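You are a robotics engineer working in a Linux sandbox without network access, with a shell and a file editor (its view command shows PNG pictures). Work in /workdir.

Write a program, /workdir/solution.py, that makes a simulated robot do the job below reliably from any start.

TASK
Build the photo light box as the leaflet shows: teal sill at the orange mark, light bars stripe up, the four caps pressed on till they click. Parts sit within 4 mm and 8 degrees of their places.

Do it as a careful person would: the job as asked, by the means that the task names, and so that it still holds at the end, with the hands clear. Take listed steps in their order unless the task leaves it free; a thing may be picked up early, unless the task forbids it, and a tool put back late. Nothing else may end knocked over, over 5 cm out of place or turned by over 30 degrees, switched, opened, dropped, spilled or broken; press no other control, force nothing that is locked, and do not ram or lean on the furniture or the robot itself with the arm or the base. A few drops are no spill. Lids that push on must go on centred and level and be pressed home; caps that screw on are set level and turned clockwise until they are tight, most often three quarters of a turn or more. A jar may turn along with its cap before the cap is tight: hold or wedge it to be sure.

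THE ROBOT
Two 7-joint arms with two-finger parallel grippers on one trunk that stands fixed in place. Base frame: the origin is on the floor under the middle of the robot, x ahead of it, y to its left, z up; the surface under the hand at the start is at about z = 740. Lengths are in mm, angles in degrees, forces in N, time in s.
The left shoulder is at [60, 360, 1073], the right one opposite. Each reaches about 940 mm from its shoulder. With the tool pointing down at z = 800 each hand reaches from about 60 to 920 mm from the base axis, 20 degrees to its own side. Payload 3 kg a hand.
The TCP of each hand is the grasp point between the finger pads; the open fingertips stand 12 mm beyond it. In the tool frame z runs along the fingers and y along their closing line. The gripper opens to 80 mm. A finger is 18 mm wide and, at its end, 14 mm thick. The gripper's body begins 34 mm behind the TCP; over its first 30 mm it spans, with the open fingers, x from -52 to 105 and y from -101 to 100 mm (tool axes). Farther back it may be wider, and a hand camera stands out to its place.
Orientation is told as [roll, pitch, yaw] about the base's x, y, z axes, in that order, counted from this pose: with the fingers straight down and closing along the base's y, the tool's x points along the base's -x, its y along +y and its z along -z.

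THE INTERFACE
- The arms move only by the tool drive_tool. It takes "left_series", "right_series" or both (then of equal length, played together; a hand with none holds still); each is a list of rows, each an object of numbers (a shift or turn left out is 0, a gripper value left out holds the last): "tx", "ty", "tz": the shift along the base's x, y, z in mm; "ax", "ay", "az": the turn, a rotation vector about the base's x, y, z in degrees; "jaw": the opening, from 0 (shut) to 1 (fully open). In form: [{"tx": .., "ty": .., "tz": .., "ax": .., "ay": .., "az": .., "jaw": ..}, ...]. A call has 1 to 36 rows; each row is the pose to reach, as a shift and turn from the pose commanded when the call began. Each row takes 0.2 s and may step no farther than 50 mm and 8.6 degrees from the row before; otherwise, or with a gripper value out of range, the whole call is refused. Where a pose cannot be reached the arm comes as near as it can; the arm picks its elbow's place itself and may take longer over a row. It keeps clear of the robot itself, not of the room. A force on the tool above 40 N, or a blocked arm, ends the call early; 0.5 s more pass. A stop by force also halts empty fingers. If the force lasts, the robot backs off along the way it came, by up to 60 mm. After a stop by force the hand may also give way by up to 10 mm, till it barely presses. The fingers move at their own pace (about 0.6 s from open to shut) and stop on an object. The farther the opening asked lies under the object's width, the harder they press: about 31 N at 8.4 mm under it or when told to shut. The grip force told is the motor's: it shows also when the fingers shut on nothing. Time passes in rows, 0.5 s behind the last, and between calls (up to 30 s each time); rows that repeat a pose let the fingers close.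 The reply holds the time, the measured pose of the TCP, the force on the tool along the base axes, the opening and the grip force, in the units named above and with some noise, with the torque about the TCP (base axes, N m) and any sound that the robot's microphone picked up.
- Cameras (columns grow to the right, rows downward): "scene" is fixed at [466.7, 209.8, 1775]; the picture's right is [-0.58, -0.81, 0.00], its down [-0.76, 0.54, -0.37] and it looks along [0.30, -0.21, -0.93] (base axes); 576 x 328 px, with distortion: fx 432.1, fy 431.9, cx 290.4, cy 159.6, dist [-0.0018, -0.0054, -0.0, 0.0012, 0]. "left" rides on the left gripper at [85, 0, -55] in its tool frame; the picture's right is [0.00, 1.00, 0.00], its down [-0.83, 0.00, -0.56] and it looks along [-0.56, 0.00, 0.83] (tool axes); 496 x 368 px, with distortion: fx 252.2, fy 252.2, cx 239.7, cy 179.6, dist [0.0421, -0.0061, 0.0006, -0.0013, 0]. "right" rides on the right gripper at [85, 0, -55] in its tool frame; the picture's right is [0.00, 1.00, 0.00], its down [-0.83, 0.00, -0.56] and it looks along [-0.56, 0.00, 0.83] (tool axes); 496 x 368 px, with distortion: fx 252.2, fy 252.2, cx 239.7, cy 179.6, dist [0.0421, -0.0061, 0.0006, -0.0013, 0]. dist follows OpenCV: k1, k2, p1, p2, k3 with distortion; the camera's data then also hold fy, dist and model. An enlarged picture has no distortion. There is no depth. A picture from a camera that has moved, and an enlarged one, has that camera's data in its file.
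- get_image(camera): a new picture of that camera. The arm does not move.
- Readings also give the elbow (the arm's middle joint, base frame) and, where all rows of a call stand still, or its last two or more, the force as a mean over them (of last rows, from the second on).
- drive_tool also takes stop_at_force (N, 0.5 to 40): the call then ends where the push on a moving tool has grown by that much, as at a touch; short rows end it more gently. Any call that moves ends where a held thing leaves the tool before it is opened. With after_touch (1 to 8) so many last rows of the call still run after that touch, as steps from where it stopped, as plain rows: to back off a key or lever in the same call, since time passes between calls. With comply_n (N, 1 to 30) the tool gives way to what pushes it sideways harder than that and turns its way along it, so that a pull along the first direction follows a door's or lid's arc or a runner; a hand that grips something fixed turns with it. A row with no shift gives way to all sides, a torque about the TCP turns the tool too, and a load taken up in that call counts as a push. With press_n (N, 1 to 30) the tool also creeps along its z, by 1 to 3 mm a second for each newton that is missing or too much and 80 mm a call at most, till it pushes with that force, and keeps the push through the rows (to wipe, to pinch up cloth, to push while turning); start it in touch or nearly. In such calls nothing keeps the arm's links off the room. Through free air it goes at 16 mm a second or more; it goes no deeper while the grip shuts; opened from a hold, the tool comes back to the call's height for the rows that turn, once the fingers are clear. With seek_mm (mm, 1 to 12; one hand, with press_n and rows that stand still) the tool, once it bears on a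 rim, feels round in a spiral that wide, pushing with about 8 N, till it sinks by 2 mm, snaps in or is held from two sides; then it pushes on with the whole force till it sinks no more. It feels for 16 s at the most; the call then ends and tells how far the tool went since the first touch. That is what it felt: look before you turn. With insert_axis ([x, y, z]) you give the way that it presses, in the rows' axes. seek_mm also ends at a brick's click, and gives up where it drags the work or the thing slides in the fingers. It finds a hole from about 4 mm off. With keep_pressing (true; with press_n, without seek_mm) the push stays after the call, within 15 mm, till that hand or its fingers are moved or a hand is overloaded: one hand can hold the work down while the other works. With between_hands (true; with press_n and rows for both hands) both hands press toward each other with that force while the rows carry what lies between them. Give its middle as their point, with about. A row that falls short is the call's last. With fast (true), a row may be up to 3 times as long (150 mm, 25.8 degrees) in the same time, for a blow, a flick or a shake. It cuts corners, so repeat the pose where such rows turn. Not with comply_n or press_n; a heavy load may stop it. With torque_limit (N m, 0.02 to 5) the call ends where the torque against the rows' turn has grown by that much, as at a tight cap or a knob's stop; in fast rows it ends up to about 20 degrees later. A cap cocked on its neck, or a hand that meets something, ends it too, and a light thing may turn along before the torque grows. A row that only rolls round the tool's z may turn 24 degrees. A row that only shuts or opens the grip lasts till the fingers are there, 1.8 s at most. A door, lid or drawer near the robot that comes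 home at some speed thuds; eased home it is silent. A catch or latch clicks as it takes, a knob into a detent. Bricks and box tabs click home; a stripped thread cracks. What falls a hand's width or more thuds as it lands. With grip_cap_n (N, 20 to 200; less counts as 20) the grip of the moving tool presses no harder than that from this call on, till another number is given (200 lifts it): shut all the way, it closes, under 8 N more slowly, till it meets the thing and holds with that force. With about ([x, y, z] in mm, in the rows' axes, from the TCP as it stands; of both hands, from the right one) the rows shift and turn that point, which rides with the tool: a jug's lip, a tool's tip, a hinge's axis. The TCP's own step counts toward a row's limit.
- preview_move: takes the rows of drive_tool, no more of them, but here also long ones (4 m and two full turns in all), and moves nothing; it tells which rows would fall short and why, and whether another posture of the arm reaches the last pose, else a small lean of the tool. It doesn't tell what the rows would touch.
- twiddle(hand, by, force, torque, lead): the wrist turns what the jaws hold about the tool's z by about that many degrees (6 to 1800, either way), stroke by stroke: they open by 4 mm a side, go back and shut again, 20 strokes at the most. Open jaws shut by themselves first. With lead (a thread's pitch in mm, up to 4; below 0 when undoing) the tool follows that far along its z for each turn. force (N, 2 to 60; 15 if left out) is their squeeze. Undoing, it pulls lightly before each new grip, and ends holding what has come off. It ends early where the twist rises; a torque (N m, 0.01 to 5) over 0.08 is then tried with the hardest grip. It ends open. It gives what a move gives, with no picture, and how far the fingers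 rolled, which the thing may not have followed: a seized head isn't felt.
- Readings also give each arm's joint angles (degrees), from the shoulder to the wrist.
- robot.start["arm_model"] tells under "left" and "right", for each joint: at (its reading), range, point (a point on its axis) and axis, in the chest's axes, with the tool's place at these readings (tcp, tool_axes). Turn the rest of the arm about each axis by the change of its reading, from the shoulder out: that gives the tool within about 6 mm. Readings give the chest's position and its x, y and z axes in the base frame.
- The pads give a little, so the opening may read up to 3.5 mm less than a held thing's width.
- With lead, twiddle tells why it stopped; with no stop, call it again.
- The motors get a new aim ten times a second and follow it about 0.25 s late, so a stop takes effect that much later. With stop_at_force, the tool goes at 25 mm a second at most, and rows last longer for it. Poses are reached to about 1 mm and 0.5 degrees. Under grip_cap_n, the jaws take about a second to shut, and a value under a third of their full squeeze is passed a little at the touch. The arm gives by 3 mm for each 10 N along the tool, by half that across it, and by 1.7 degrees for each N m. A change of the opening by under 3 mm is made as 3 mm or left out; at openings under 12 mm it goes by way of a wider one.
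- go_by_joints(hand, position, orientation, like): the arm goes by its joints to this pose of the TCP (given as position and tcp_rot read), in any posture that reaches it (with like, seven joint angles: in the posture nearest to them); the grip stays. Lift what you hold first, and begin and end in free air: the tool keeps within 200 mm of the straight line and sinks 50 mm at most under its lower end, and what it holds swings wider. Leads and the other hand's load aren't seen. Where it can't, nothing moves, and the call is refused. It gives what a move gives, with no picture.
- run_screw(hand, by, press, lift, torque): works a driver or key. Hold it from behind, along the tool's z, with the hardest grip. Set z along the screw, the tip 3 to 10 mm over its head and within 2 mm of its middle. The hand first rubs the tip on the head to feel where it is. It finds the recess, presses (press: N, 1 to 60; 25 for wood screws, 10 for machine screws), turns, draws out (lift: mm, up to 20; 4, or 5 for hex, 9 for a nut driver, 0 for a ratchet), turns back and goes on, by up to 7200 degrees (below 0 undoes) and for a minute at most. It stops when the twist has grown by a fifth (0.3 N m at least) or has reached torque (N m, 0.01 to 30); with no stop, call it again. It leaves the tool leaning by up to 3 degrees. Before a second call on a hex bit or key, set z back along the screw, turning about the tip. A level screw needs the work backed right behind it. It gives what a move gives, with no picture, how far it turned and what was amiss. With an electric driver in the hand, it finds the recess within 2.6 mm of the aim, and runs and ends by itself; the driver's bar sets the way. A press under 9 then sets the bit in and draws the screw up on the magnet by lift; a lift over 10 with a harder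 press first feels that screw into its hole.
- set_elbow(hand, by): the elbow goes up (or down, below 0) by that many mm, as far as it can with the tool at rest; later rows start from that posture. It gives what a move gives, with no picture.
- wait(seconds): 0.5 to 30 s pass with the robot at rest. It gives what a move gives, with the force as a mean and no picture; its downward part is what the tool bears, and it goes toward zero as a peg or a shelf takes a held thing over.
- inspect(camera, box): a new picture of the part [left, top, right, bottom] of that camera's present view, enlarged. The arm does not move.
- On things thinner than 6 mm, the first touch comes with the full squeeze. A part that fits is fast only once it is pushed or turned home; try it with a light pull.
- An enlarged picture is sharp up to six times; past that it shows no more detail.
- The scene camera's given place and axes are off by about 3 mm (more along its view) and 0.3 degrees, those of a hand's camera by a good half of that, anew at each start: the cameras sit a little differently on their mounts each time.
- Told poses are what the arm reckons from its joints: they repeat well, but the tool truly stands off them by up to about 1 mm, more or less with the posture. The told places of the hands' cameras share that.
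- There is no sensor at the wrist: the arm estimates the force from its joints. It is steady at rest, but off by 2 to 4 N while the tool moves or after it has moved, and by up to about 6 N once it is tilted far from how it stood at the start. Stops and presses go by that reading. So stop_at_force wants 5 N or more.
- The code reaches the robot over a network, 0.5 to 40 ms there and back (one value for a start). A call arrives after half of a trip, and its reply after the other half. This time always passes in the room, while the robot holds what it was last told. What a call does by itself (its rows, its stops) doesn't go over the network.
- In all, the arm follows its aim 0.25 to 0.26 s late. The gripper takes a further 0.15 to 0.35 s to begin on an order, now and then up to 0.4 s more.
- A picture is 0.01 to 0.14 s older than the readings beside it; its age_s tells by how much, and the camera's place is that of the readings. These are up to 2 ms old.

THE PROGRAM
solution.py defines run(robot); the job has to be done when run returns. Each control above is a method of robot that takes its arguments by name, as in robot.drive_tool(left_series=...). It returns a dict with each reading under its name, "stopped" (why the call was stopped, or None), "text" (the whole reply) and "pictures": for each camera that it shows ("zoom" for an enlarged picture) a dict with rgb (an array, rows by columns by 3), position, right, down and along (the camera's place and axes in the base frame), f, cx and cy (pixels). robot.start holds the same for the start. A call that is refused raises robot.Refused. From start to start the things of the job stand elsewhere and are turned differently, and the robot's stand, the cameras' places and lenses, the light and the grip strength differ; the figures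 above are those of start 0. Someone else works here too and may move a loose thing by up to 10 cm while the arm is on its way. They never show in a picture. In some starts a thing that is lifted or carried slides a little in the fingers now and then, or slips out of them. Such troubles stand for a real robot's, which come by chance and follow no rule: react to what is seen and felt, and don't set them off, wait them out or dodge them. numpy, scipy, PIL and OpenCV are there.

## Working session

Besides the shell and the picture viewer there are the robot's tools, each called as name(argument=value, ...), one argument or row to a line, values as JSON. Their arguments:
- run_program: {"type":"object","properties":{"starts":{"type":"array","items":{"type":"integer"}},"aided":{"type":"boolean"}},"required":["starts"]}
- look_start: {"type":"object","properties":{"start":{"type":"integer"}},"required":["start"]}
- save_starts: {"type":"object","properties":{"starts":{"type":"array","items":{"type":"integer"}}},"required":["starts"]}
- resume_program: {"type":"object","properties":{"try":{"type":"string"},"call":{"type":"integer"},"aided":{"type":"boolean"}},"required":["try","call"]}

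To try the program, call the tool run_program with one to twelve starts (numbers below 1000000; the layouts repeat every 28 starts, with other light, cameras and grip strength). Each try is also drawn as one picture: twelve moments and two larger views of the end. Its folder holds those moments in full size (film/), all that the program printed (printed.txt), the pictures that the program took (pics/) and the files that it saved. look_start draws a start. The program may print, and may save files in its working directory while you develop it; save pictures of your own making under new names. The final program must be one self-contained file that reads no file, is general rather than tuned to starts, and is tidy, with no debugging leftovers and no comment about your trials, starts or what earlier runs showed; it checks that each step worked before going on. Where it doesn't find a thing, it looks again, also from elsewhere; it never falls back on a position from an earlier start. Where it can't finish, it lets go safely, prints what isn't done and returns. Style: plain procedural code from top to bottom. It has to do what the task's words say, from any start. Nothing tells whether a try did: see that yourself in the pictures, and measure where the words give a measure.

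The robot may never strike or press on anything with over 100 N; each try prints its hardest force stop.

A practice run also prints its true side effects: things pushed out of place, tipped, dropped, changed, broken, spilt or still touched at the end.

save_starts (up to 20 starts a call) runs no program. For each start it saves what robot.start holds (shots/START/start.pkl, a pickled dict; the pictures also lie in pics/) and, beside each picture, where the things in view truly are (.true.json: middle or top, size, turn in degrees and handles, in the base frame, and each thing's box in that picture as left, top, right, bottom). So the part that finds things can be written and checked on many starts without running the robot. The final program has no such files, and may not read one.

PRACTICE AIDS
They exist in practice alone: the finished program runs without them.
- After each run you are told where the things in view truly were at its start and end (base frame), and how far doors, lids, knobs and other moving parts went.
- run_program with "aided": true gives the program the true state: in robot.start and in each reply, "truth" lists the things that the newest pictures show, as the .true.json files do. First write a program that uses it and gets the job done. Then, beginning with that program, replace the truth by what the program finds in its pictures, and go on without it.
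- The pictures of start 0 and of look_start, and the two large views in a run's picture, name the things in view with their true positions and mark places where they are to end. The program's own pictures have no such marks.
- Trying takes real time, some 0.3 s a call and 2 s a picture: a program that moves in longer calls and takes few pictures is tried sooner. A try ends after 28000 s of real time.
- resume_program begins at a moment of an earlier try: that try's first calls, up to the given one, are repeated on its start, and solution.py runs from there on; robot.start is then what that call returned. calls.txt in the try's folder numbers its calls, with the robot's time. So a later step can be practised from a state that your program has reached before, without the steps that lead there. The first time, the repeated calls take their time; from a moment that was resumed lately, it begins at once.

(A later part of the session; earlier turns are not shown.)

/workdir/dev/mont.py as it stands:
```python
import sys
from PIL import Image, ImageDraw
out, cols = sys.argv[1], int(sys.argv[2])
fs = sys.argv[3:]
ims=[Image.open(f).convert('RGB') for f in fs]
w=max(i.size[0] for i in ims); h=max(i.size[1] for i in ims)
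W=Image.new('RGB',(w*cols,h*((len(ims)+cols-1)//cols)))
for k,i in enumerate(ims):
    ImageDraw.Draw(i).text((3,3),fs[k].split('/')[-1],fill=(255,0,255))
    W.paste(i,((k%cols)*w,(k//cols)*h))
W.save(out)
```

run_program(
  starts=[7],
)

```text
start 7: the program ran to its end; ended at 74 s after 55 calls; force stops 0; side effects: none; picture: runs/006_start7/film.png
truly, at the start (base frame, mm): light box base middle [764.0, -91.0, 762.0], turned -92.0 degrees; show plinth middle [578.0, 97.0, 759.0], turned 112.0 degrees; grooved post middle [829.0, 71.0, 827.0], turned -96.0 degrees; grooved post middle [856.0, -262.0, 827.0], turned -91.0 degrees; grooved post middle [759.0, 78.0, 827.0], turned -96.0 degrees; grooved post middle [786.0, -261.0, 827.0], turned -91.0 degrees; backdrop panel middle [848.0, 237.0, 800.0], turned -96.0 degrees; diffuser panel middle [793.0, 242.0, 800.0], turned -96.0 degrees; diffuser panel middle [739.0, 248.0, 800.0], turned -96.0 degrees; front sill middle [687.0, 253.0, 762.0], turned -96.0 degrees; side rail middle [637.0, 237.0, 760.0], turned -96.0 degrees; light bar middle [646.0, -370.0, 761.0], turned -91.0 degrees; side rail middle [585.0, 242.0, 760.0], turned -96.0 degrees; light bar middle [594.0, -369.0, 761.0], turned -91.0 degrees; diffuser roof middle [810.0, -418.0, 761.0], turned -91.0 degrees; corner cap middle [725.0, -279.0, 755.0], turned 95.0 degrees
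truly, at the end (base frame, mm): light box base middle [764.0, -91.0, 762.0], turned -92.0 degrees; show plinth middle [578.0, 97.0, 759.0], turned 112.0 degrees; grooved post middle [829.0, 71.0, 827.0], turned -96.0 degrees; grooved post middle [856.0, -262.0, 827.0], turned -91.0 degrees; grooved post middle [759.0, 78.0, 827.0], turned -96.0 degrees; grooved post middle [786.0, -261.0, 827.0], turned -91.0 degrees; backdrop panel middle [848.0, 237.0, 800.0], turned -96.0 degrees; diffuser panel middle [793.0, 242.0, 800.0], turned -96.0 degrees; diffuser panel middle [739.0, 248.0, 800.0], turned -96.0 degrees; front sill middle [687.0, 253.0, 762.0], turned -96.0 degrees; side rail middle [637.0, 237.0, 760.0], turned -96.0 degrees; light bar middle [646.0, -370.0, 761.0], turned -91.0 degrees; side rail middle [585.0, 242.0, 760.0], turned -96.0 degrees; light bar middle [594.0, -369.0, 761.0], turned -91.0 degrees; diffuser roof middle [810.0, -418.0, 761.0], turned -91.0 degrees; corner cap middle [725.0, -279.0, 755.0], turned 95.0 degrees
0 sightings sup 0.67 at [ 701.13 -335.24  747.73] d [ 1.84  1.1  -0.27] [-0. -0.  0.] doubt [0.62 0.12 1.38 0.   0.   0.  ]
  fit21 sightings sup 0.68 at [ 689.29 -483.84  747.9 ] d [-1.92 -0.71 -0.1 ] [ 0.  0. -0.] doubt [0.61 0.31 1.34 0.   0.   0.  ]
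  fit22 sightings sup 0.87 at [ 809.85 -417.19  746.55] d [-0.03 -2.92 -1.45] [ 0.   -0.   -0.02] doubt [0.08 0.23 0.31 0.   0.   0.09]
rail [589.95 236.18 756.  ] 84.0
rail [641.66 230.71 756.  ] 84.0
sill [692.  246.5 748. ] 84.0
diffuser [741.72 241.25 748.  ] 84.0
diffuser [796.42 235.46 748.  ] 84.0
backdrop [851.11 229.68 748.  ] 84.0
post [763.54  71.01 748.  ] 84.0
post [833.15  63.65 748.  ] 84.0
base [767.2  -90.02 739.23] -1.5
bar [ 594.22 -367.37  756.  ] 89.1
bar [ 646.21 -368.22  756.  ] 89.1
post [ 786.02 -258.49  748.  ] 89.1
post [ 856.01 -259.63  748.  ] 89.1
plinth [581.67  96.76 745.79] 76.6
cap [ 725.36 -277.67  747.57] 25.5
cap [ 721.68 -409.59  747.93] 4.0
cap [ 689.29 -483.84  747.9 ] 170.4
cap [ 701.13 -335.24  747.73] 1.1
roof [ 809.85 -417.19  746.55] 88.9
  fit23 calibrate sup 0.95 at [760.66 -89.66 737.74] d [-6.54  0.19 -1.48] [0.16 0.33 0.03] doubt [0.18 0.09 0.35 0.3  0.28 0.11]
  fit24 calibrate sup 0.97 at [762.5  -93.4  738.34] d [-4.61 -3.5  -0.89] [-0.06  0.15  0.03] doubt [0.08 0.13 0.21 0.12 0.17 0.06]
  fit25 calibrate sup 0.98 at [766.14 -92.37 738.43] d [-1.   -2.37 -0.79] [-0.04 -0.07  0.04] doubt [0.14 0.11 0.26 0.16 0.13 0.06]
  fit26 calibrate sup 0.83 at [720.87 -59.93 991.7 ] d [-3.42  0.14  2.62] [0.02 0.09 0.01] doubt [0.09 0.13 0.09 0.19 0.31 0.29]
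CAL left [-0.28 -1.43 -3.97 -0.05  0.08  0.01 -2.42  1.82  0.91 -0.04 -0.06  0.05  0.08 -0.01 -0.17  0.12  0.03  0.1  -0.2  -0.02  0.09] 0.828680307945397 [763.76 -90.49 740.91]
  fit27 calibrate sup 0.95 at [764.17 -90.4  738.86] d [ 0.41  0.1  -2.05] [ 0.18 -0.09 -0.27] doubt [0.1  0.07 0.18 0.17 0.12 0.05]
  fit28 calibrate sup 0.97 at [763.66 -90.63 739.14] d [-0.09 -0.14 -1.77] [-0.12 -0.05 -0.26] doubt [0.08 0.11 0.2  0.12 0.17 0.05]
  fit29 calibrate sup 0.97 at [763.41 -89.99 739.31] d [-0.36  0.49 -1.6 ] [ 0.03  0.17 -0.26] doubt [0.12 0.09 0.23 0.17 0.13 0.05]
  fit30 calibrate sup 0.81 at [ 732.49 -101.51  994.42] d [-1.71  0.61  1.6 ] [-0.02  0.11  0.02] doubt [0.09 0.13 0.09 0.19 0.33 0.29]
CAL right [-0.94 -1.21 -1.84 -0.43  0.14 -0.08  0.45 -0.19  1.    0.19  0.05  0.14  0.17  0.11 -0.13  0.02 -0.14 -0.01 -0.19  0.03  0.16] 0.8073393284518142 [763.86 -90.19 741.  ]
== checkpoint cal call 55 t 74.1
```

```bash
cd /workdir; ls src dev runs; head -19 runs/006_start7/printed.txt | cut -c1-170; cd runs/006_start7; python3 ../../dev/mont.py /workdir/m.png 4 fit001.jpg fit002.jpg fit003.jpg fit004.jpg fit005.jpg fit006.jpg fit007.jpg fit008.jpg fit009.jpg fit010.jpg fit011.jpg fit012.jpg
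```

```text
dev:
build.sh
corr.pkl
hooks.py
mini.py
mont.py
shape.py
t1.py
t2.py
t3.py
t4.py
t5.py
t6.py
vis0.py
x1.py

runs:
002_start0
003_start0
004_start0
005_start0
006_start7

src:
a_geom.py
b_parts.py
c_fit.py
d_arm.py
e_look.py
g_run.py
  fit1 sightings sup 0.95 at [639.82 237.1  754.2 ] d [-0.14 -1.35 -1.8 ] [0.   0.   0.31] doubt [0.11 0.15 0.43 0.   0.   0.06]
  fit2 sightings sup 0.90 at [588.11 242.28 753.94] d [ 0.03 -0.87 -2.06] [0.   0.   0.08] doubt [0.11 0.1  0.43 0.   0.   0.07]
  fit3 find_tray sup 0.46 at [640.74 235.51 748.  ] d [ 1.07 -1.5   0.  ] [-0.    0.   -0.25] doubt [0.46 0.64 0.   0.   0.   0.23]
  fit4 find_tray sup 0.58 at [589.94 236.17 748.  ] d [ 2.46 -5.86  0.  ] [-0.   -0.   -0.35] doubt [0.3  0.46 0.   0.   0.   0.18]
  fit5 find_tray sup 0.59 at [589.95 236.18 748.  ] d [ 2.44 -5.89  0.  ] [-0.   -0.   -0.34] doubt [0.3  0.46 0.   0.   0.   0.18]
  fit6 find_tray sup 0.50 at [533.96 242.67 748.  ] d [-1.92 -4.99  0.  ] [-0.  -0.  -0.6] doubt [0.56 0.64 0.   0.   0.   0.23]
  fit7 sightings sup 0.85 at [767.2  -90.02 739.23] d [  2.76 -13.2   -0.77] [ 0.   -0.   -0.33] doubt [0.2  0.29 0.29 0.   0.   0.07]
  fit8 sightings sup 0.37 at [576.37 -77.09 740.88] d [-0.17  4.28  0.88] [ 0.   0.  -0.4] doubt [0.52 0.94 1.15 0.   0.   0.19]
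  fit9 sightings sup 0.79 at [ 645.32 -369.23  755.38] d [ 0.56 -0.53 -0.62] [ 0.   -0.    0.02] doubt [0.14 0.16 0.46 0.   0.   0.06]
  fit10 sightings sup 0.77 at [ 593.3  -368.27  755.36] d [ 0.7  -0.33 -0.64] [ 0.   -0.   -0.19] doubt [0.12 0.1  0.41 0.   0.   0.06]
  fit11 find_tray sup 0.49 at [ 645.8  -372.54  748.  ] d [ 0.54 -3.29 -0.  ] [-0.    0.    0.88] doubt [0.48 0.55 0.   0.   0.   0.25]
  fit12 find_tray sup 0.64 at [ 594.22 -367.37  748.  ] d [0.87 0.93 0.  ] [ 0.   -0.    0.11] doubt [0.25 0.41 0.   0.   0.   0.14]
  fit13 find_tray sup 0.64 at [ 594.22 -367.38  748.  ] d [0.9  0.91 0.  ] [ 0.   -0.    0.17] doubt [0.25 0.41 0.   0.   0.   0.14]
  fit14 find_tray sup 0.52 at [ 542.97 -371.25  748.  ] d [ 1.74 -3.95  0.  ] [-0.   -0.    0.49] doubt [0.45 0.64 0.   0.   0.   0.24]
  fit15 sightings sup 0.93 at [581.67  96.76 745.79] d [ 0.15 -1.32 -2.21] [-0. -0.  0.] doubt [0.15 0.1  0.43 0.   0.   0.  ]
  fit16 sightings sup 0.24 at [817.02 241.33 747.8 ] d [-7.7  -6.39 -0.2 ] [ 0.   -0.    0.13] doubt [0.22 0.74 0.82 0.   0.   0.16]
  fit17 sightings sup 0.44 at [1086.    114.82  748.49] d [3.56 0.33 0.49] [ 0. -0.  0.] doubt [3.23 0.32 1.65 0.   0.   0.  ]
  fit18 sightings sup 0.72 at [ 725.36 -277.67  747.57] d [ 2.47  0.94 -0.43] [-0. -0.  0.] doubt [0.78 0.06 1.4  0.   0.   0.  ]
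  fit19 sightings sup 0.69 at [ 721.68 -409.59  747.93] d [ 2.01  1.14 -0.07] [-0. -0. -0.] doubt [0.68 0.21 1.39 0.   0.   0.  ]
```

View /workdir/m.png

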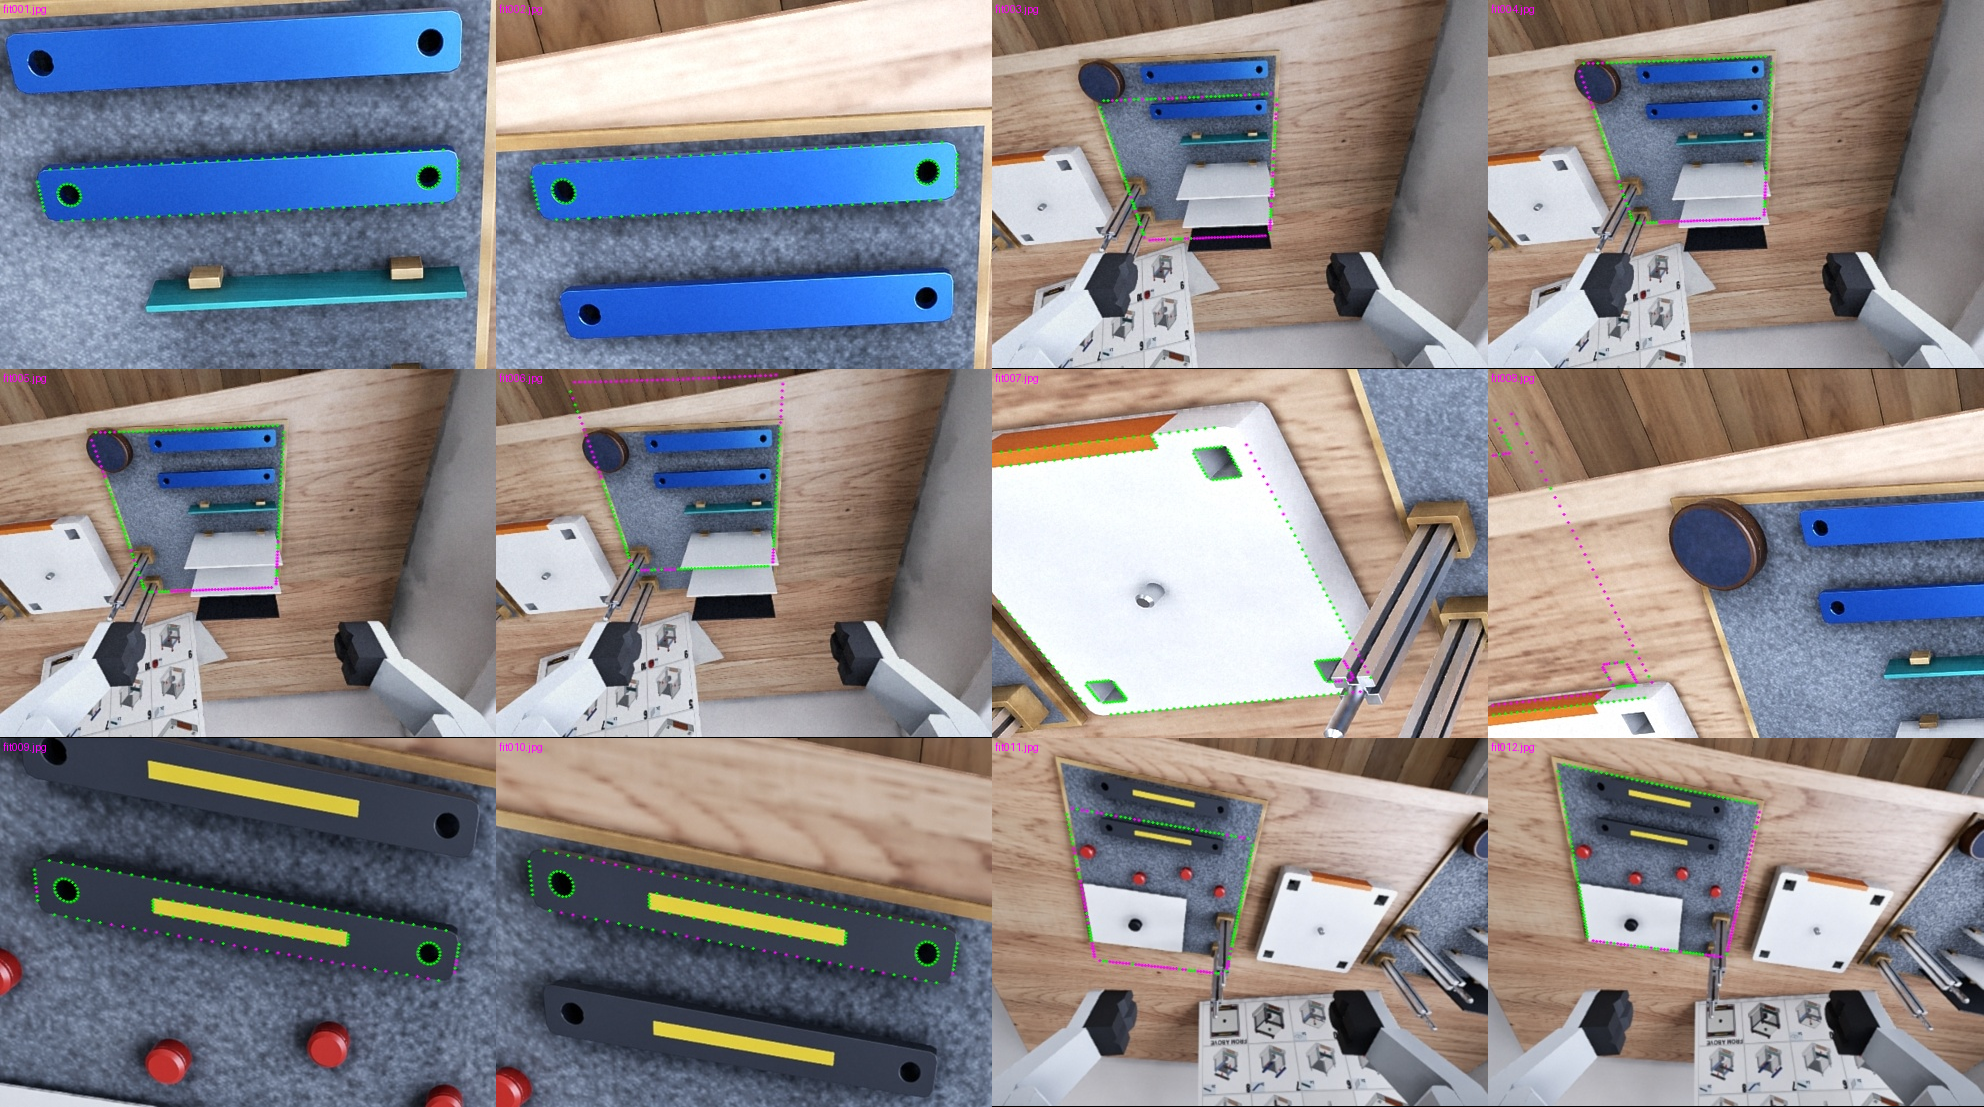

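```bash
cd /workdir && ls -la . src dev runs && cat dev/build.sh && cat src/a_geom.py src/b_parts.py
```

```text
.:
total 11228
drwxr-xr-x  8 agent agent    4096 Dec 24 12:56 .
drwxr-xr-x 22 root  root     4096 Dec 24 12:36 ..
drwxr-xr-x  2 agent agent    4096 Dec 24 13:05 dev
-rw-r--r--  1 agent agent 2387200 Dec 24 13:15 m.png
-rw-r--r--  1 agent agent 3214668 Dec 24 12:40 m0.png
-rw-r--r--  1 agent agent 3975524 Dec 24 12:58 m1.png
-rw-r--r--  1 agent agent 1838818 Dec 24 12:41 m2.png
drwxr-xr-x  2 agent agent    4096 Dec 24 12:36 pics
drwxr-xr-x  7 agent agent    4096 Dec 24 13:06 runs
drwxr-xr-x 22 agent agent    4096 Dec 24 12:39 shots
-rw-r--r--  1 agent agent   43263 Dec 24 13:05 solution.py
drwxr-xr-x  2 agent agent    4096 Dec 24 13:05 src
drwxr-xr-x  3 agent agent    4096 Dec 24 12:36 start0

dev:
total 64
drwxr-xr-x 2 agent agent 4096 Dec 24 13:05 .
drwxr-xr-x 8 agent agent 4096 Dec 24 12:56 ..
-rwxr-xr-x 1 agent agent  160 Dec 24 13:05 build.sh
-rw-r--r-- 1 agent agent  293 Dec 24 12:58 corr.pkl
-rw-r--r-- 1 agent agent 2128 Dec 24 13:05 hooks.py
-rw-r--r-- 1 agent agent 1498 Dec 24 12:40 mini.py
-rw-r--r-- 1 agent agent  419 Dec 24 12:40 mont.py
-rw-r--r-- 1 agent agent 2815 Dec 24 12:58 shape.py
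-rw-r--r-- 1 agent agent 1179 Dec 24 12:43 t1.py
-rw-r--r-- 1 agent agent 1356 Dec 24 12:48 t2.py
-rw-r--r-- 1 agent agent 1173 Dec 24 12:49 t3.py
-rw-r--r-- 1 agent agent 1342 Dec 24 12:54 t4.py
-rw-r--r-- 1 agent agent 1534 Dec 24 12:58 t5.py
-rw-r--r-- 1 agent agent 2990 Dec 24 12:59 t6.py
-rw-r--r-- 1 agent agent 2659 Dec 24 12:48 vis0.py
-rw-r--r-- 1 agent agent  266 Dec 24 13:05 x1.py

runs:
total 28
drwxr-xr-x 7 agent agent 4096 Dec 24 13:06 .
drwxr-xr-x 8 agent agent 4096 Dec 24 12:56 ..
drwxr-xr-x 4 agent agent 4096 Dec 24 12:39 002_start0
drwxr-xr-x 4 agent agent 4096 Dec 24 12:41 003_start0
drwxr-xr-x 4 agent agent 4096 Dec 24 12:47 004_start0
drwxr-xr-x 4 agent agent 4096 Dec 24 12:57 005_start0
drwxr-xr-x 4 agent agent 4096 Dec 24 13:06 006_start7

src:
total 60
drwxr-xr-x 2 agent agent  4096 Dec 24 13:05 .
drwxr-xr-x 8 agent agent  4096 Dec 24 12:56 ..
-rw-r--r-- 1 agent agent  3525 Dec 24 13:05 a_geom.py
-rw-r--r-- 1 agent agent  7093 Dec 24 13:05 b_parts.py
-rw-r--r-- 1 agent agent  6776 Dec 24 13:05 c_fit.py
-rw-r--r-- 1 agent agent  9276 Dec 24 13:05 d_arm.py
-rw-r--r-- 1 agent agent 13685 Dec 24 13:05 e_look.py
-rw-r--r-- 1 agent agent   514 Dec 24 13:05 g_run.py
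#!/bin/bash
cd /workdir; cat src/*.py > solution.py
for f in "$@"; do cat $f >> solution.py; done
python3 -c "import ast;ast.parse(open('solution.py').read())"
from types import SimpleNamespace

import cv2
import numpy as np
from scipy.optimize import least_squares
from scipy.spatial.transform import Rotation

# ---------------------------------------------------------------- poses and solids
# A pose is a 4 x 4 matrix. A solid is (pose of its middle, half sizes, whether it is round).

UP = np.array([0.0, 0.0, 1.0])


def pose(place=(0, 0, 0), turn=(0, 0, 0)):
    T = np.eye(4)
    T[:3, :3] = cv2.Rodrigues(np.radians(np.array(turn, float)))[0]
    T[:3, 3] = place
    return T


def flat(place, yaw=0.0):
    return pose(place, (0, 0, yaw))


def raised(T, height):
    return pose(height * UP) @ T


def inv(T):
    return np.linalg.inv(T)


def put(T, points):
    return np.asarray(points, float) @ T[:3, :3].T + T[:3, 3]


def turn_of(T):
    return Rotation.from_matrix(T[:3, :3]).as_rotvec(degrees=True)


def yaw_of(T):
    return np.degrees(np.arctan2(T[1, 0], T[0, 0]))


def norm(v):
    return np.linalg.norm(v, axis=-1)


def unit(v):
    return v / np.maximum(norm(v), 1e-9)[..., None]


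def dot(a, b):
    return (a * b).sum(-1, keepdims=True)


def wrap(angle):
    return (angle + 180) % 360 - 180


def block(x, y, z):
    """A box from its three ranges; a single number stands for a range about zero."""
    ends = np.array([(-r, r) if np.isscalar(r) else sorted(r) for r in (x, y, z)], float)
    return pose(ends.mean(1)), (ends[:, 1] - ends[:, 0]) / 2, False


def drum(radius, z):
    return block(radius, radius, z)[:2] + (True,)


def moved(T, solids):
    return [(T @ at, half, is_round) for at, half, is_round in solids]


def gaps(poses, halves, solids):
    """For each set of boxes (poses: sets x boxes x 4 x 4), its least gap to the solids, up to 30 mm."""
    least = np.full(len(poses), 30.0)
    if not solids:
        return least
    others, sizes = np.array([s[0] for s in solids]), np.array([s[1] for s in solids])
    extent = np.einsum("pbij,bj->pbi", np.abs(poses[..., :3, :3]), halves)[:, :, None]
    extent = extent + np.einsum("sij,sj->si", np.abs(others[:, :3, :3]), sizes)
    apart = poses[:, :, None, :3, 3] - others[:, :3, 3]
    p, b, s = np.nonzero((np.abs(apart) - extent).max(-1) < 30)
    mine, theirs = poses[p, b, :3, :3].transpose(0, 2, 1), others[s, :3, :3].transpose(0, 2, 1)
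    axes = np.concatenate([mine, theirs, np.cross(mine[:, :, None], theirs[:, None]).reshape(-1, 9, 3)], 1)
    axes = axes / np.maximum(norm(axes), 1e-3)[..., None]
    gap = np.abs(axes @ apart[p, b, s][..., None]) - np.abs(axes @ mine.transpose(0, 2, 1)) @ halves[b][..., None]
    gap -= np.abs(axes @ theirs.transpose(0, 2, 1)) @ sizes[s][..., None]
    np.minimum.at(least, p, gap[..., 0].max(1, initial=-99))
    return least


def hidden(eye, points, solids, grow):
    """Which of the points lie behind one of the solids, grown by that much."""
    out = np.zeros(len(points), bool)
    for at, half, is_round in solids:
        start = (eye - at[:3, 3]) @ at[:3, :3]
        way = (points - eye) @ at[:3, :3] + 1e-9
        ends = np.stack([(-half - grow - start) / way, (half + grow - start) / way])
        enter, leave = ends.min(0).max(1), ends.max(0).min(1)
        if is_round:
            a, b = (way[:, :2] ** 2).sum(1), way[:, :2] @ start[:2]
            root = np.sqrt(np.maximum(b * b - a * (start[:2] @ start[:2] - (half[0] + grow) ** 2), 0))
            enter, leave = np.maximum(enter, (-b - root) / a), np.minimum(leave, (-b + root) / a)
        out |= np.maximum(enter, 0) < np.minimum(leave, 1)
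    return out


# ---------------------------------------------------------------- the kit
# Each part has its origin in the middle of its underside, z up and x along its length. An outline gives,
# for an eye in that frame, rows of (edge point, edge direction) and the solids that may hide them.

TABLE = 740.0
FELT = TABLE + 8
DECK = 32.0             # the top of the base
PITCH = 75.0            # from the middle of the base to a socket, along each side
SHOULDER = 131.5        # the length of a post without its pin
POST_LENGTH = 159.0
SOCKET_DEPTH = 25.0
POST_TOP = DECK - SOCKET_DEPTH + SHOULDER
SIGNS = (-1, 1)


def line(a, b, count):
    a, b = np.array(a, float), np.array(b, float)
    return np.c_[a + (b - a) * (np.arange(count)[:, None] + 0.5) / count, np.tile(unit(b - a), (count, 1))]


def rectangle(x, y, z, counts, trim, middle=(0, 0)):
    rows = np.vstack([line((trim - x, s * y, z), (x - trim, s * y, z), counts[0]) for s in SIGNS]
                     + [line((s * x, trim - y, z), (s * x, y - trim, z), counts[1]) for s in SIGNS])
    return rows + np.r_[middle, 0, 0, 0, 0]


def ring(radius, z, count, x=0.0):
    t = np.arange(count) * 2 * np.pi / count
    return np.c_[x + radius * np.cos(t), radius * np.sin(t), np.full(count, z), -np.sin(t), np.cos(t), 0 * t]


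def flanks(radius, z, count, eye):
    """The two lines along which the eye sees an upright cylinder end."""
    angles = np.arctan2(eye[1], eye[0]) + np.arccos(radius / max(norm(eye[:2]), radius)) * np.array(SIGNS)
    return np.vstack([line((x, y, z[0]), (x, y, z[1]), count)
                      for x, y in zip(radius * np.cos(angles), radius * np.sin(angles))])


def all_round(rows):
    return np.vstack([np.c_[put(T, rows[:, :3]), put(T, rows[:, 3:])]
                      for T in (flat((0, 0, 0), yaw) for yaw in (0, 90, 180, 270))])


def fixed(rows, solids=()):
    return lambda eye: (np.vstack(rows), solids)


BASE_EDGES = [all_round(rectangle(9.15, 9.15, DECK, (8, 8), 1.2, (PITCH, PITCH))),
              rectangle(95, 95, DECK, (36, 36), 9), line((-87.1, -48, DECK), (-87.1, 48, DECK), 20),
              *(line((-93.5, s * 49.75, DECK), (-88, s * 49.75, DECK), 3) for s in SIGNS)]
POST_EDGES = all_round(np.vstack(
    [line((9, 9, 3), (9, 9, SHOULDER - 2), 30), line((4.5, -1.8, SHOULDER), (4.5, 1.8, SHOULDER), 3)]
    + [rows for s in SIGNS for rows in (line((9, s * 2.3, 3), (9, s * 2.3, SHOULDER - 2), 16),
                                        line((9, s * 2.8, SHOULDER), (9, s * 8.5, SHOULDER), 5),
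                                        line((5, s * 2.3, SHOULDER), (8.5, s * 2.3, SHOULDER), 3),
                                        line((9, s * 2.8, 0), (9, s * 8.5, 0), 6))]))
POST_BODY = [block((i * 2.3, i * 9), (j * 2.3, j * 9), (0, SHOULDER)) for i in SIGNS for j in SIGNS] + [
    block(4.5, 4.5, (0, SHOULDER)), drum(4, (SHOULDER, POST_LENGTH - 2.3))]


def post_outline(eye):
    return np.vstack([POST_EDGES, ring(1.75, POST_LENGTH, 8), ring(4, POST_LENGTH - 2.3, 20),
                      flanks(4, (SHOULDER + 2, POST_LENGTH - 3), 9, eye)]), POST_BODY


def round_outline(radius, top_radius, foot, rim, top):
    return lambda eye: (np.vstack([ring(top_radius, top, 36), ring(radius, rim, 36), ring(radius, foot, 36),
                                   flanks(radius, (foot + 1, rim - 1), 6, eye)]), [drum(radius, (foot, rim))])


def slab_outline(height):
    return fixed([rectangle(69.45, 1.5, z, (24, 4), 0.4) for z in (0, height)]
                 + [line((i * 69.45, j * 1.5, 1), (i * 69.45, j * 1.5, height - 1), 14) for i in SIGNS for j in SIGNS],
                 [block(69.45, 1.5, (0, height))])


def beam_outline(height, *more):
    return fixed([rectangle(87, 11, height, (36, 8), 4), ring(4.65, height, 20, PITCH),
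                  ring(4.65, height, 20, -PITCH), *more])


def roof_outline(eye):
    rows, knob = round_outline(11, 9.1, 14, 23.7, 26)(eye)
    return np.vstack([rectangle(84, 62, 8, (30, 24), 2), rows[36:]]), knob


def kind(outline, solids, width, grip_height, turns, rest, tips):
    """width and grip_height: where the pads take it; turns: how many turns about z look alike;
    rest: its height on the tray; tips: its points that have to meet something."""
    return SimpleNamespace(outline=outline, solids=solids, width=width, grip_height=grip_height, turns=turns,
                           rest=rest, tips=np.array(tips, float))


MIDDLE, ENDS, HOLES = [(0, 0, 0)], [(-69.5, 0, 0), (69.5, 0, 0)], [(-PITCH, 0, 0), (PITCH, 0, 0)]
KINDS = dict(
    base=kind(fixed(BASE_EDGES), [block(95, 95, (0, DECK)), drum(5, (DECK, 44))], 10, 42, 1, TABLE, MIDDLE),
    plinth=kind(round_outline(27, 24, 0, 20.8, 22), [drum(27, (0, 22))], 54, 15, 24, FELT, MIDDLE),
    post=kind(post_outline, [block(9, 9, (0, SHOULDER)), drum(4, (SHOULDER, POST_LENGTH))], 18, 125, 4, FELT, MIDDLE),
    backdrop=kind(slab_outline(105), [block(69.5, 1.5, (0, 105))], 3, 95, 2, FELT, ENDS),
    diffuser=kind(slab_outline(105), [block(69.5, 1.5, (0, 105))], 3, 95, 2, FELT, ENDS),
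    sill=kind(slab_outline(28), [block(69.5, 1.5, (0, 28))], 3, 19, 2, FELT, ENDS),
    rail=kind(beam_outline(8), [block(87, 11, (0, 8))], 22, 4, 2, FELT + 8, HOLES),
    bar=kind(beam_outline(10, rectangle(40.3, 3.3, 10, (16, 4), 0.7)), [block(87, 11, (0, 10))], 22, 5, 2,
             FELT + 8, HOLES),
    cap=kind(round_outline(9, 7.4, 0, 12, 14), [drum(9, (0, 14))], 18, 10, 24, FELT, MIDDLE),
    roof=kind(roof_outline, [block(84, 62, (5, 8)), drum(11, (8, 26))], 22, 20, 2, FELT,
              [(-84, 0, 0), (84, 0, 0)]))
SLABS = ("backdrop", "diffuser", "sill")
BEAMS = ("rail", "bar")

# The two trays, each named for the parts in its first two rests. x runs from the first rest to the back.
TRAYS = dict(
    rail=dict(x=(-22, 290), y=(-170, 110),
              holds=[("rail", 0, 0), ("rail", 52, 0), ("sill", 100.4, 21), ("diffuser", 150.4, 21),
                     ("diffuser", 205.4, 21), ("backdrop", 260.4, 21), ("post", 190, -146), ("post", 260, -146)]),
    bar=dict(x=(-20, 285), y=(-140, 140), holds=[("bar", 0, 0), ("bar", 52, 0), ("post", 190, 112), ("post", 260, 112)]))


def holder_solids(name):
    if name == "post":
        return [block(15, 15, (0, 17))]
    if name in SLABS:
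        return [block((s * 38, s * 53), 8, (0, 11)) for s in SIGNS]
    return [block((s * 38, s * 54), 10, (0, 8)) for s in SIGNS]


# The leaflet's steps: each kind of part and its places. The base's x runs from the orange mark to the back.
CORNERS = [(i * PITCH, j * PITCH) for i in SIGNS for j in SIGNS]
STEPS = [("plinth", [flat((0, 0, DECK))]),
         ("post", [flat((x, y, DECK - SOCKET_DEPTH)) for x, y in CORNERS]),
         ("backdrop", [flat((PITCH, 0, DECK), 90)]),
         ("diffuser", [flat((0, s * PITCH, DECK)) for s in SIGNS]),
         ("sill", [flat((-PITCH, 0, DECK), 90)]),
         ("rail", [flat((0, s * PITCH, POST_TOP)) for s in SIGNS]),
         ("bar", [flat((s * PITCH, 0, POST_TOP + 8), 90) for s in SIGNS]),
         ("cap", [flat((x, y, POST_TOP + 18)) for x, y in CORNERS]),
         ("roof", [flat((0, 0, POST_TOP + 3), 90)])]
```

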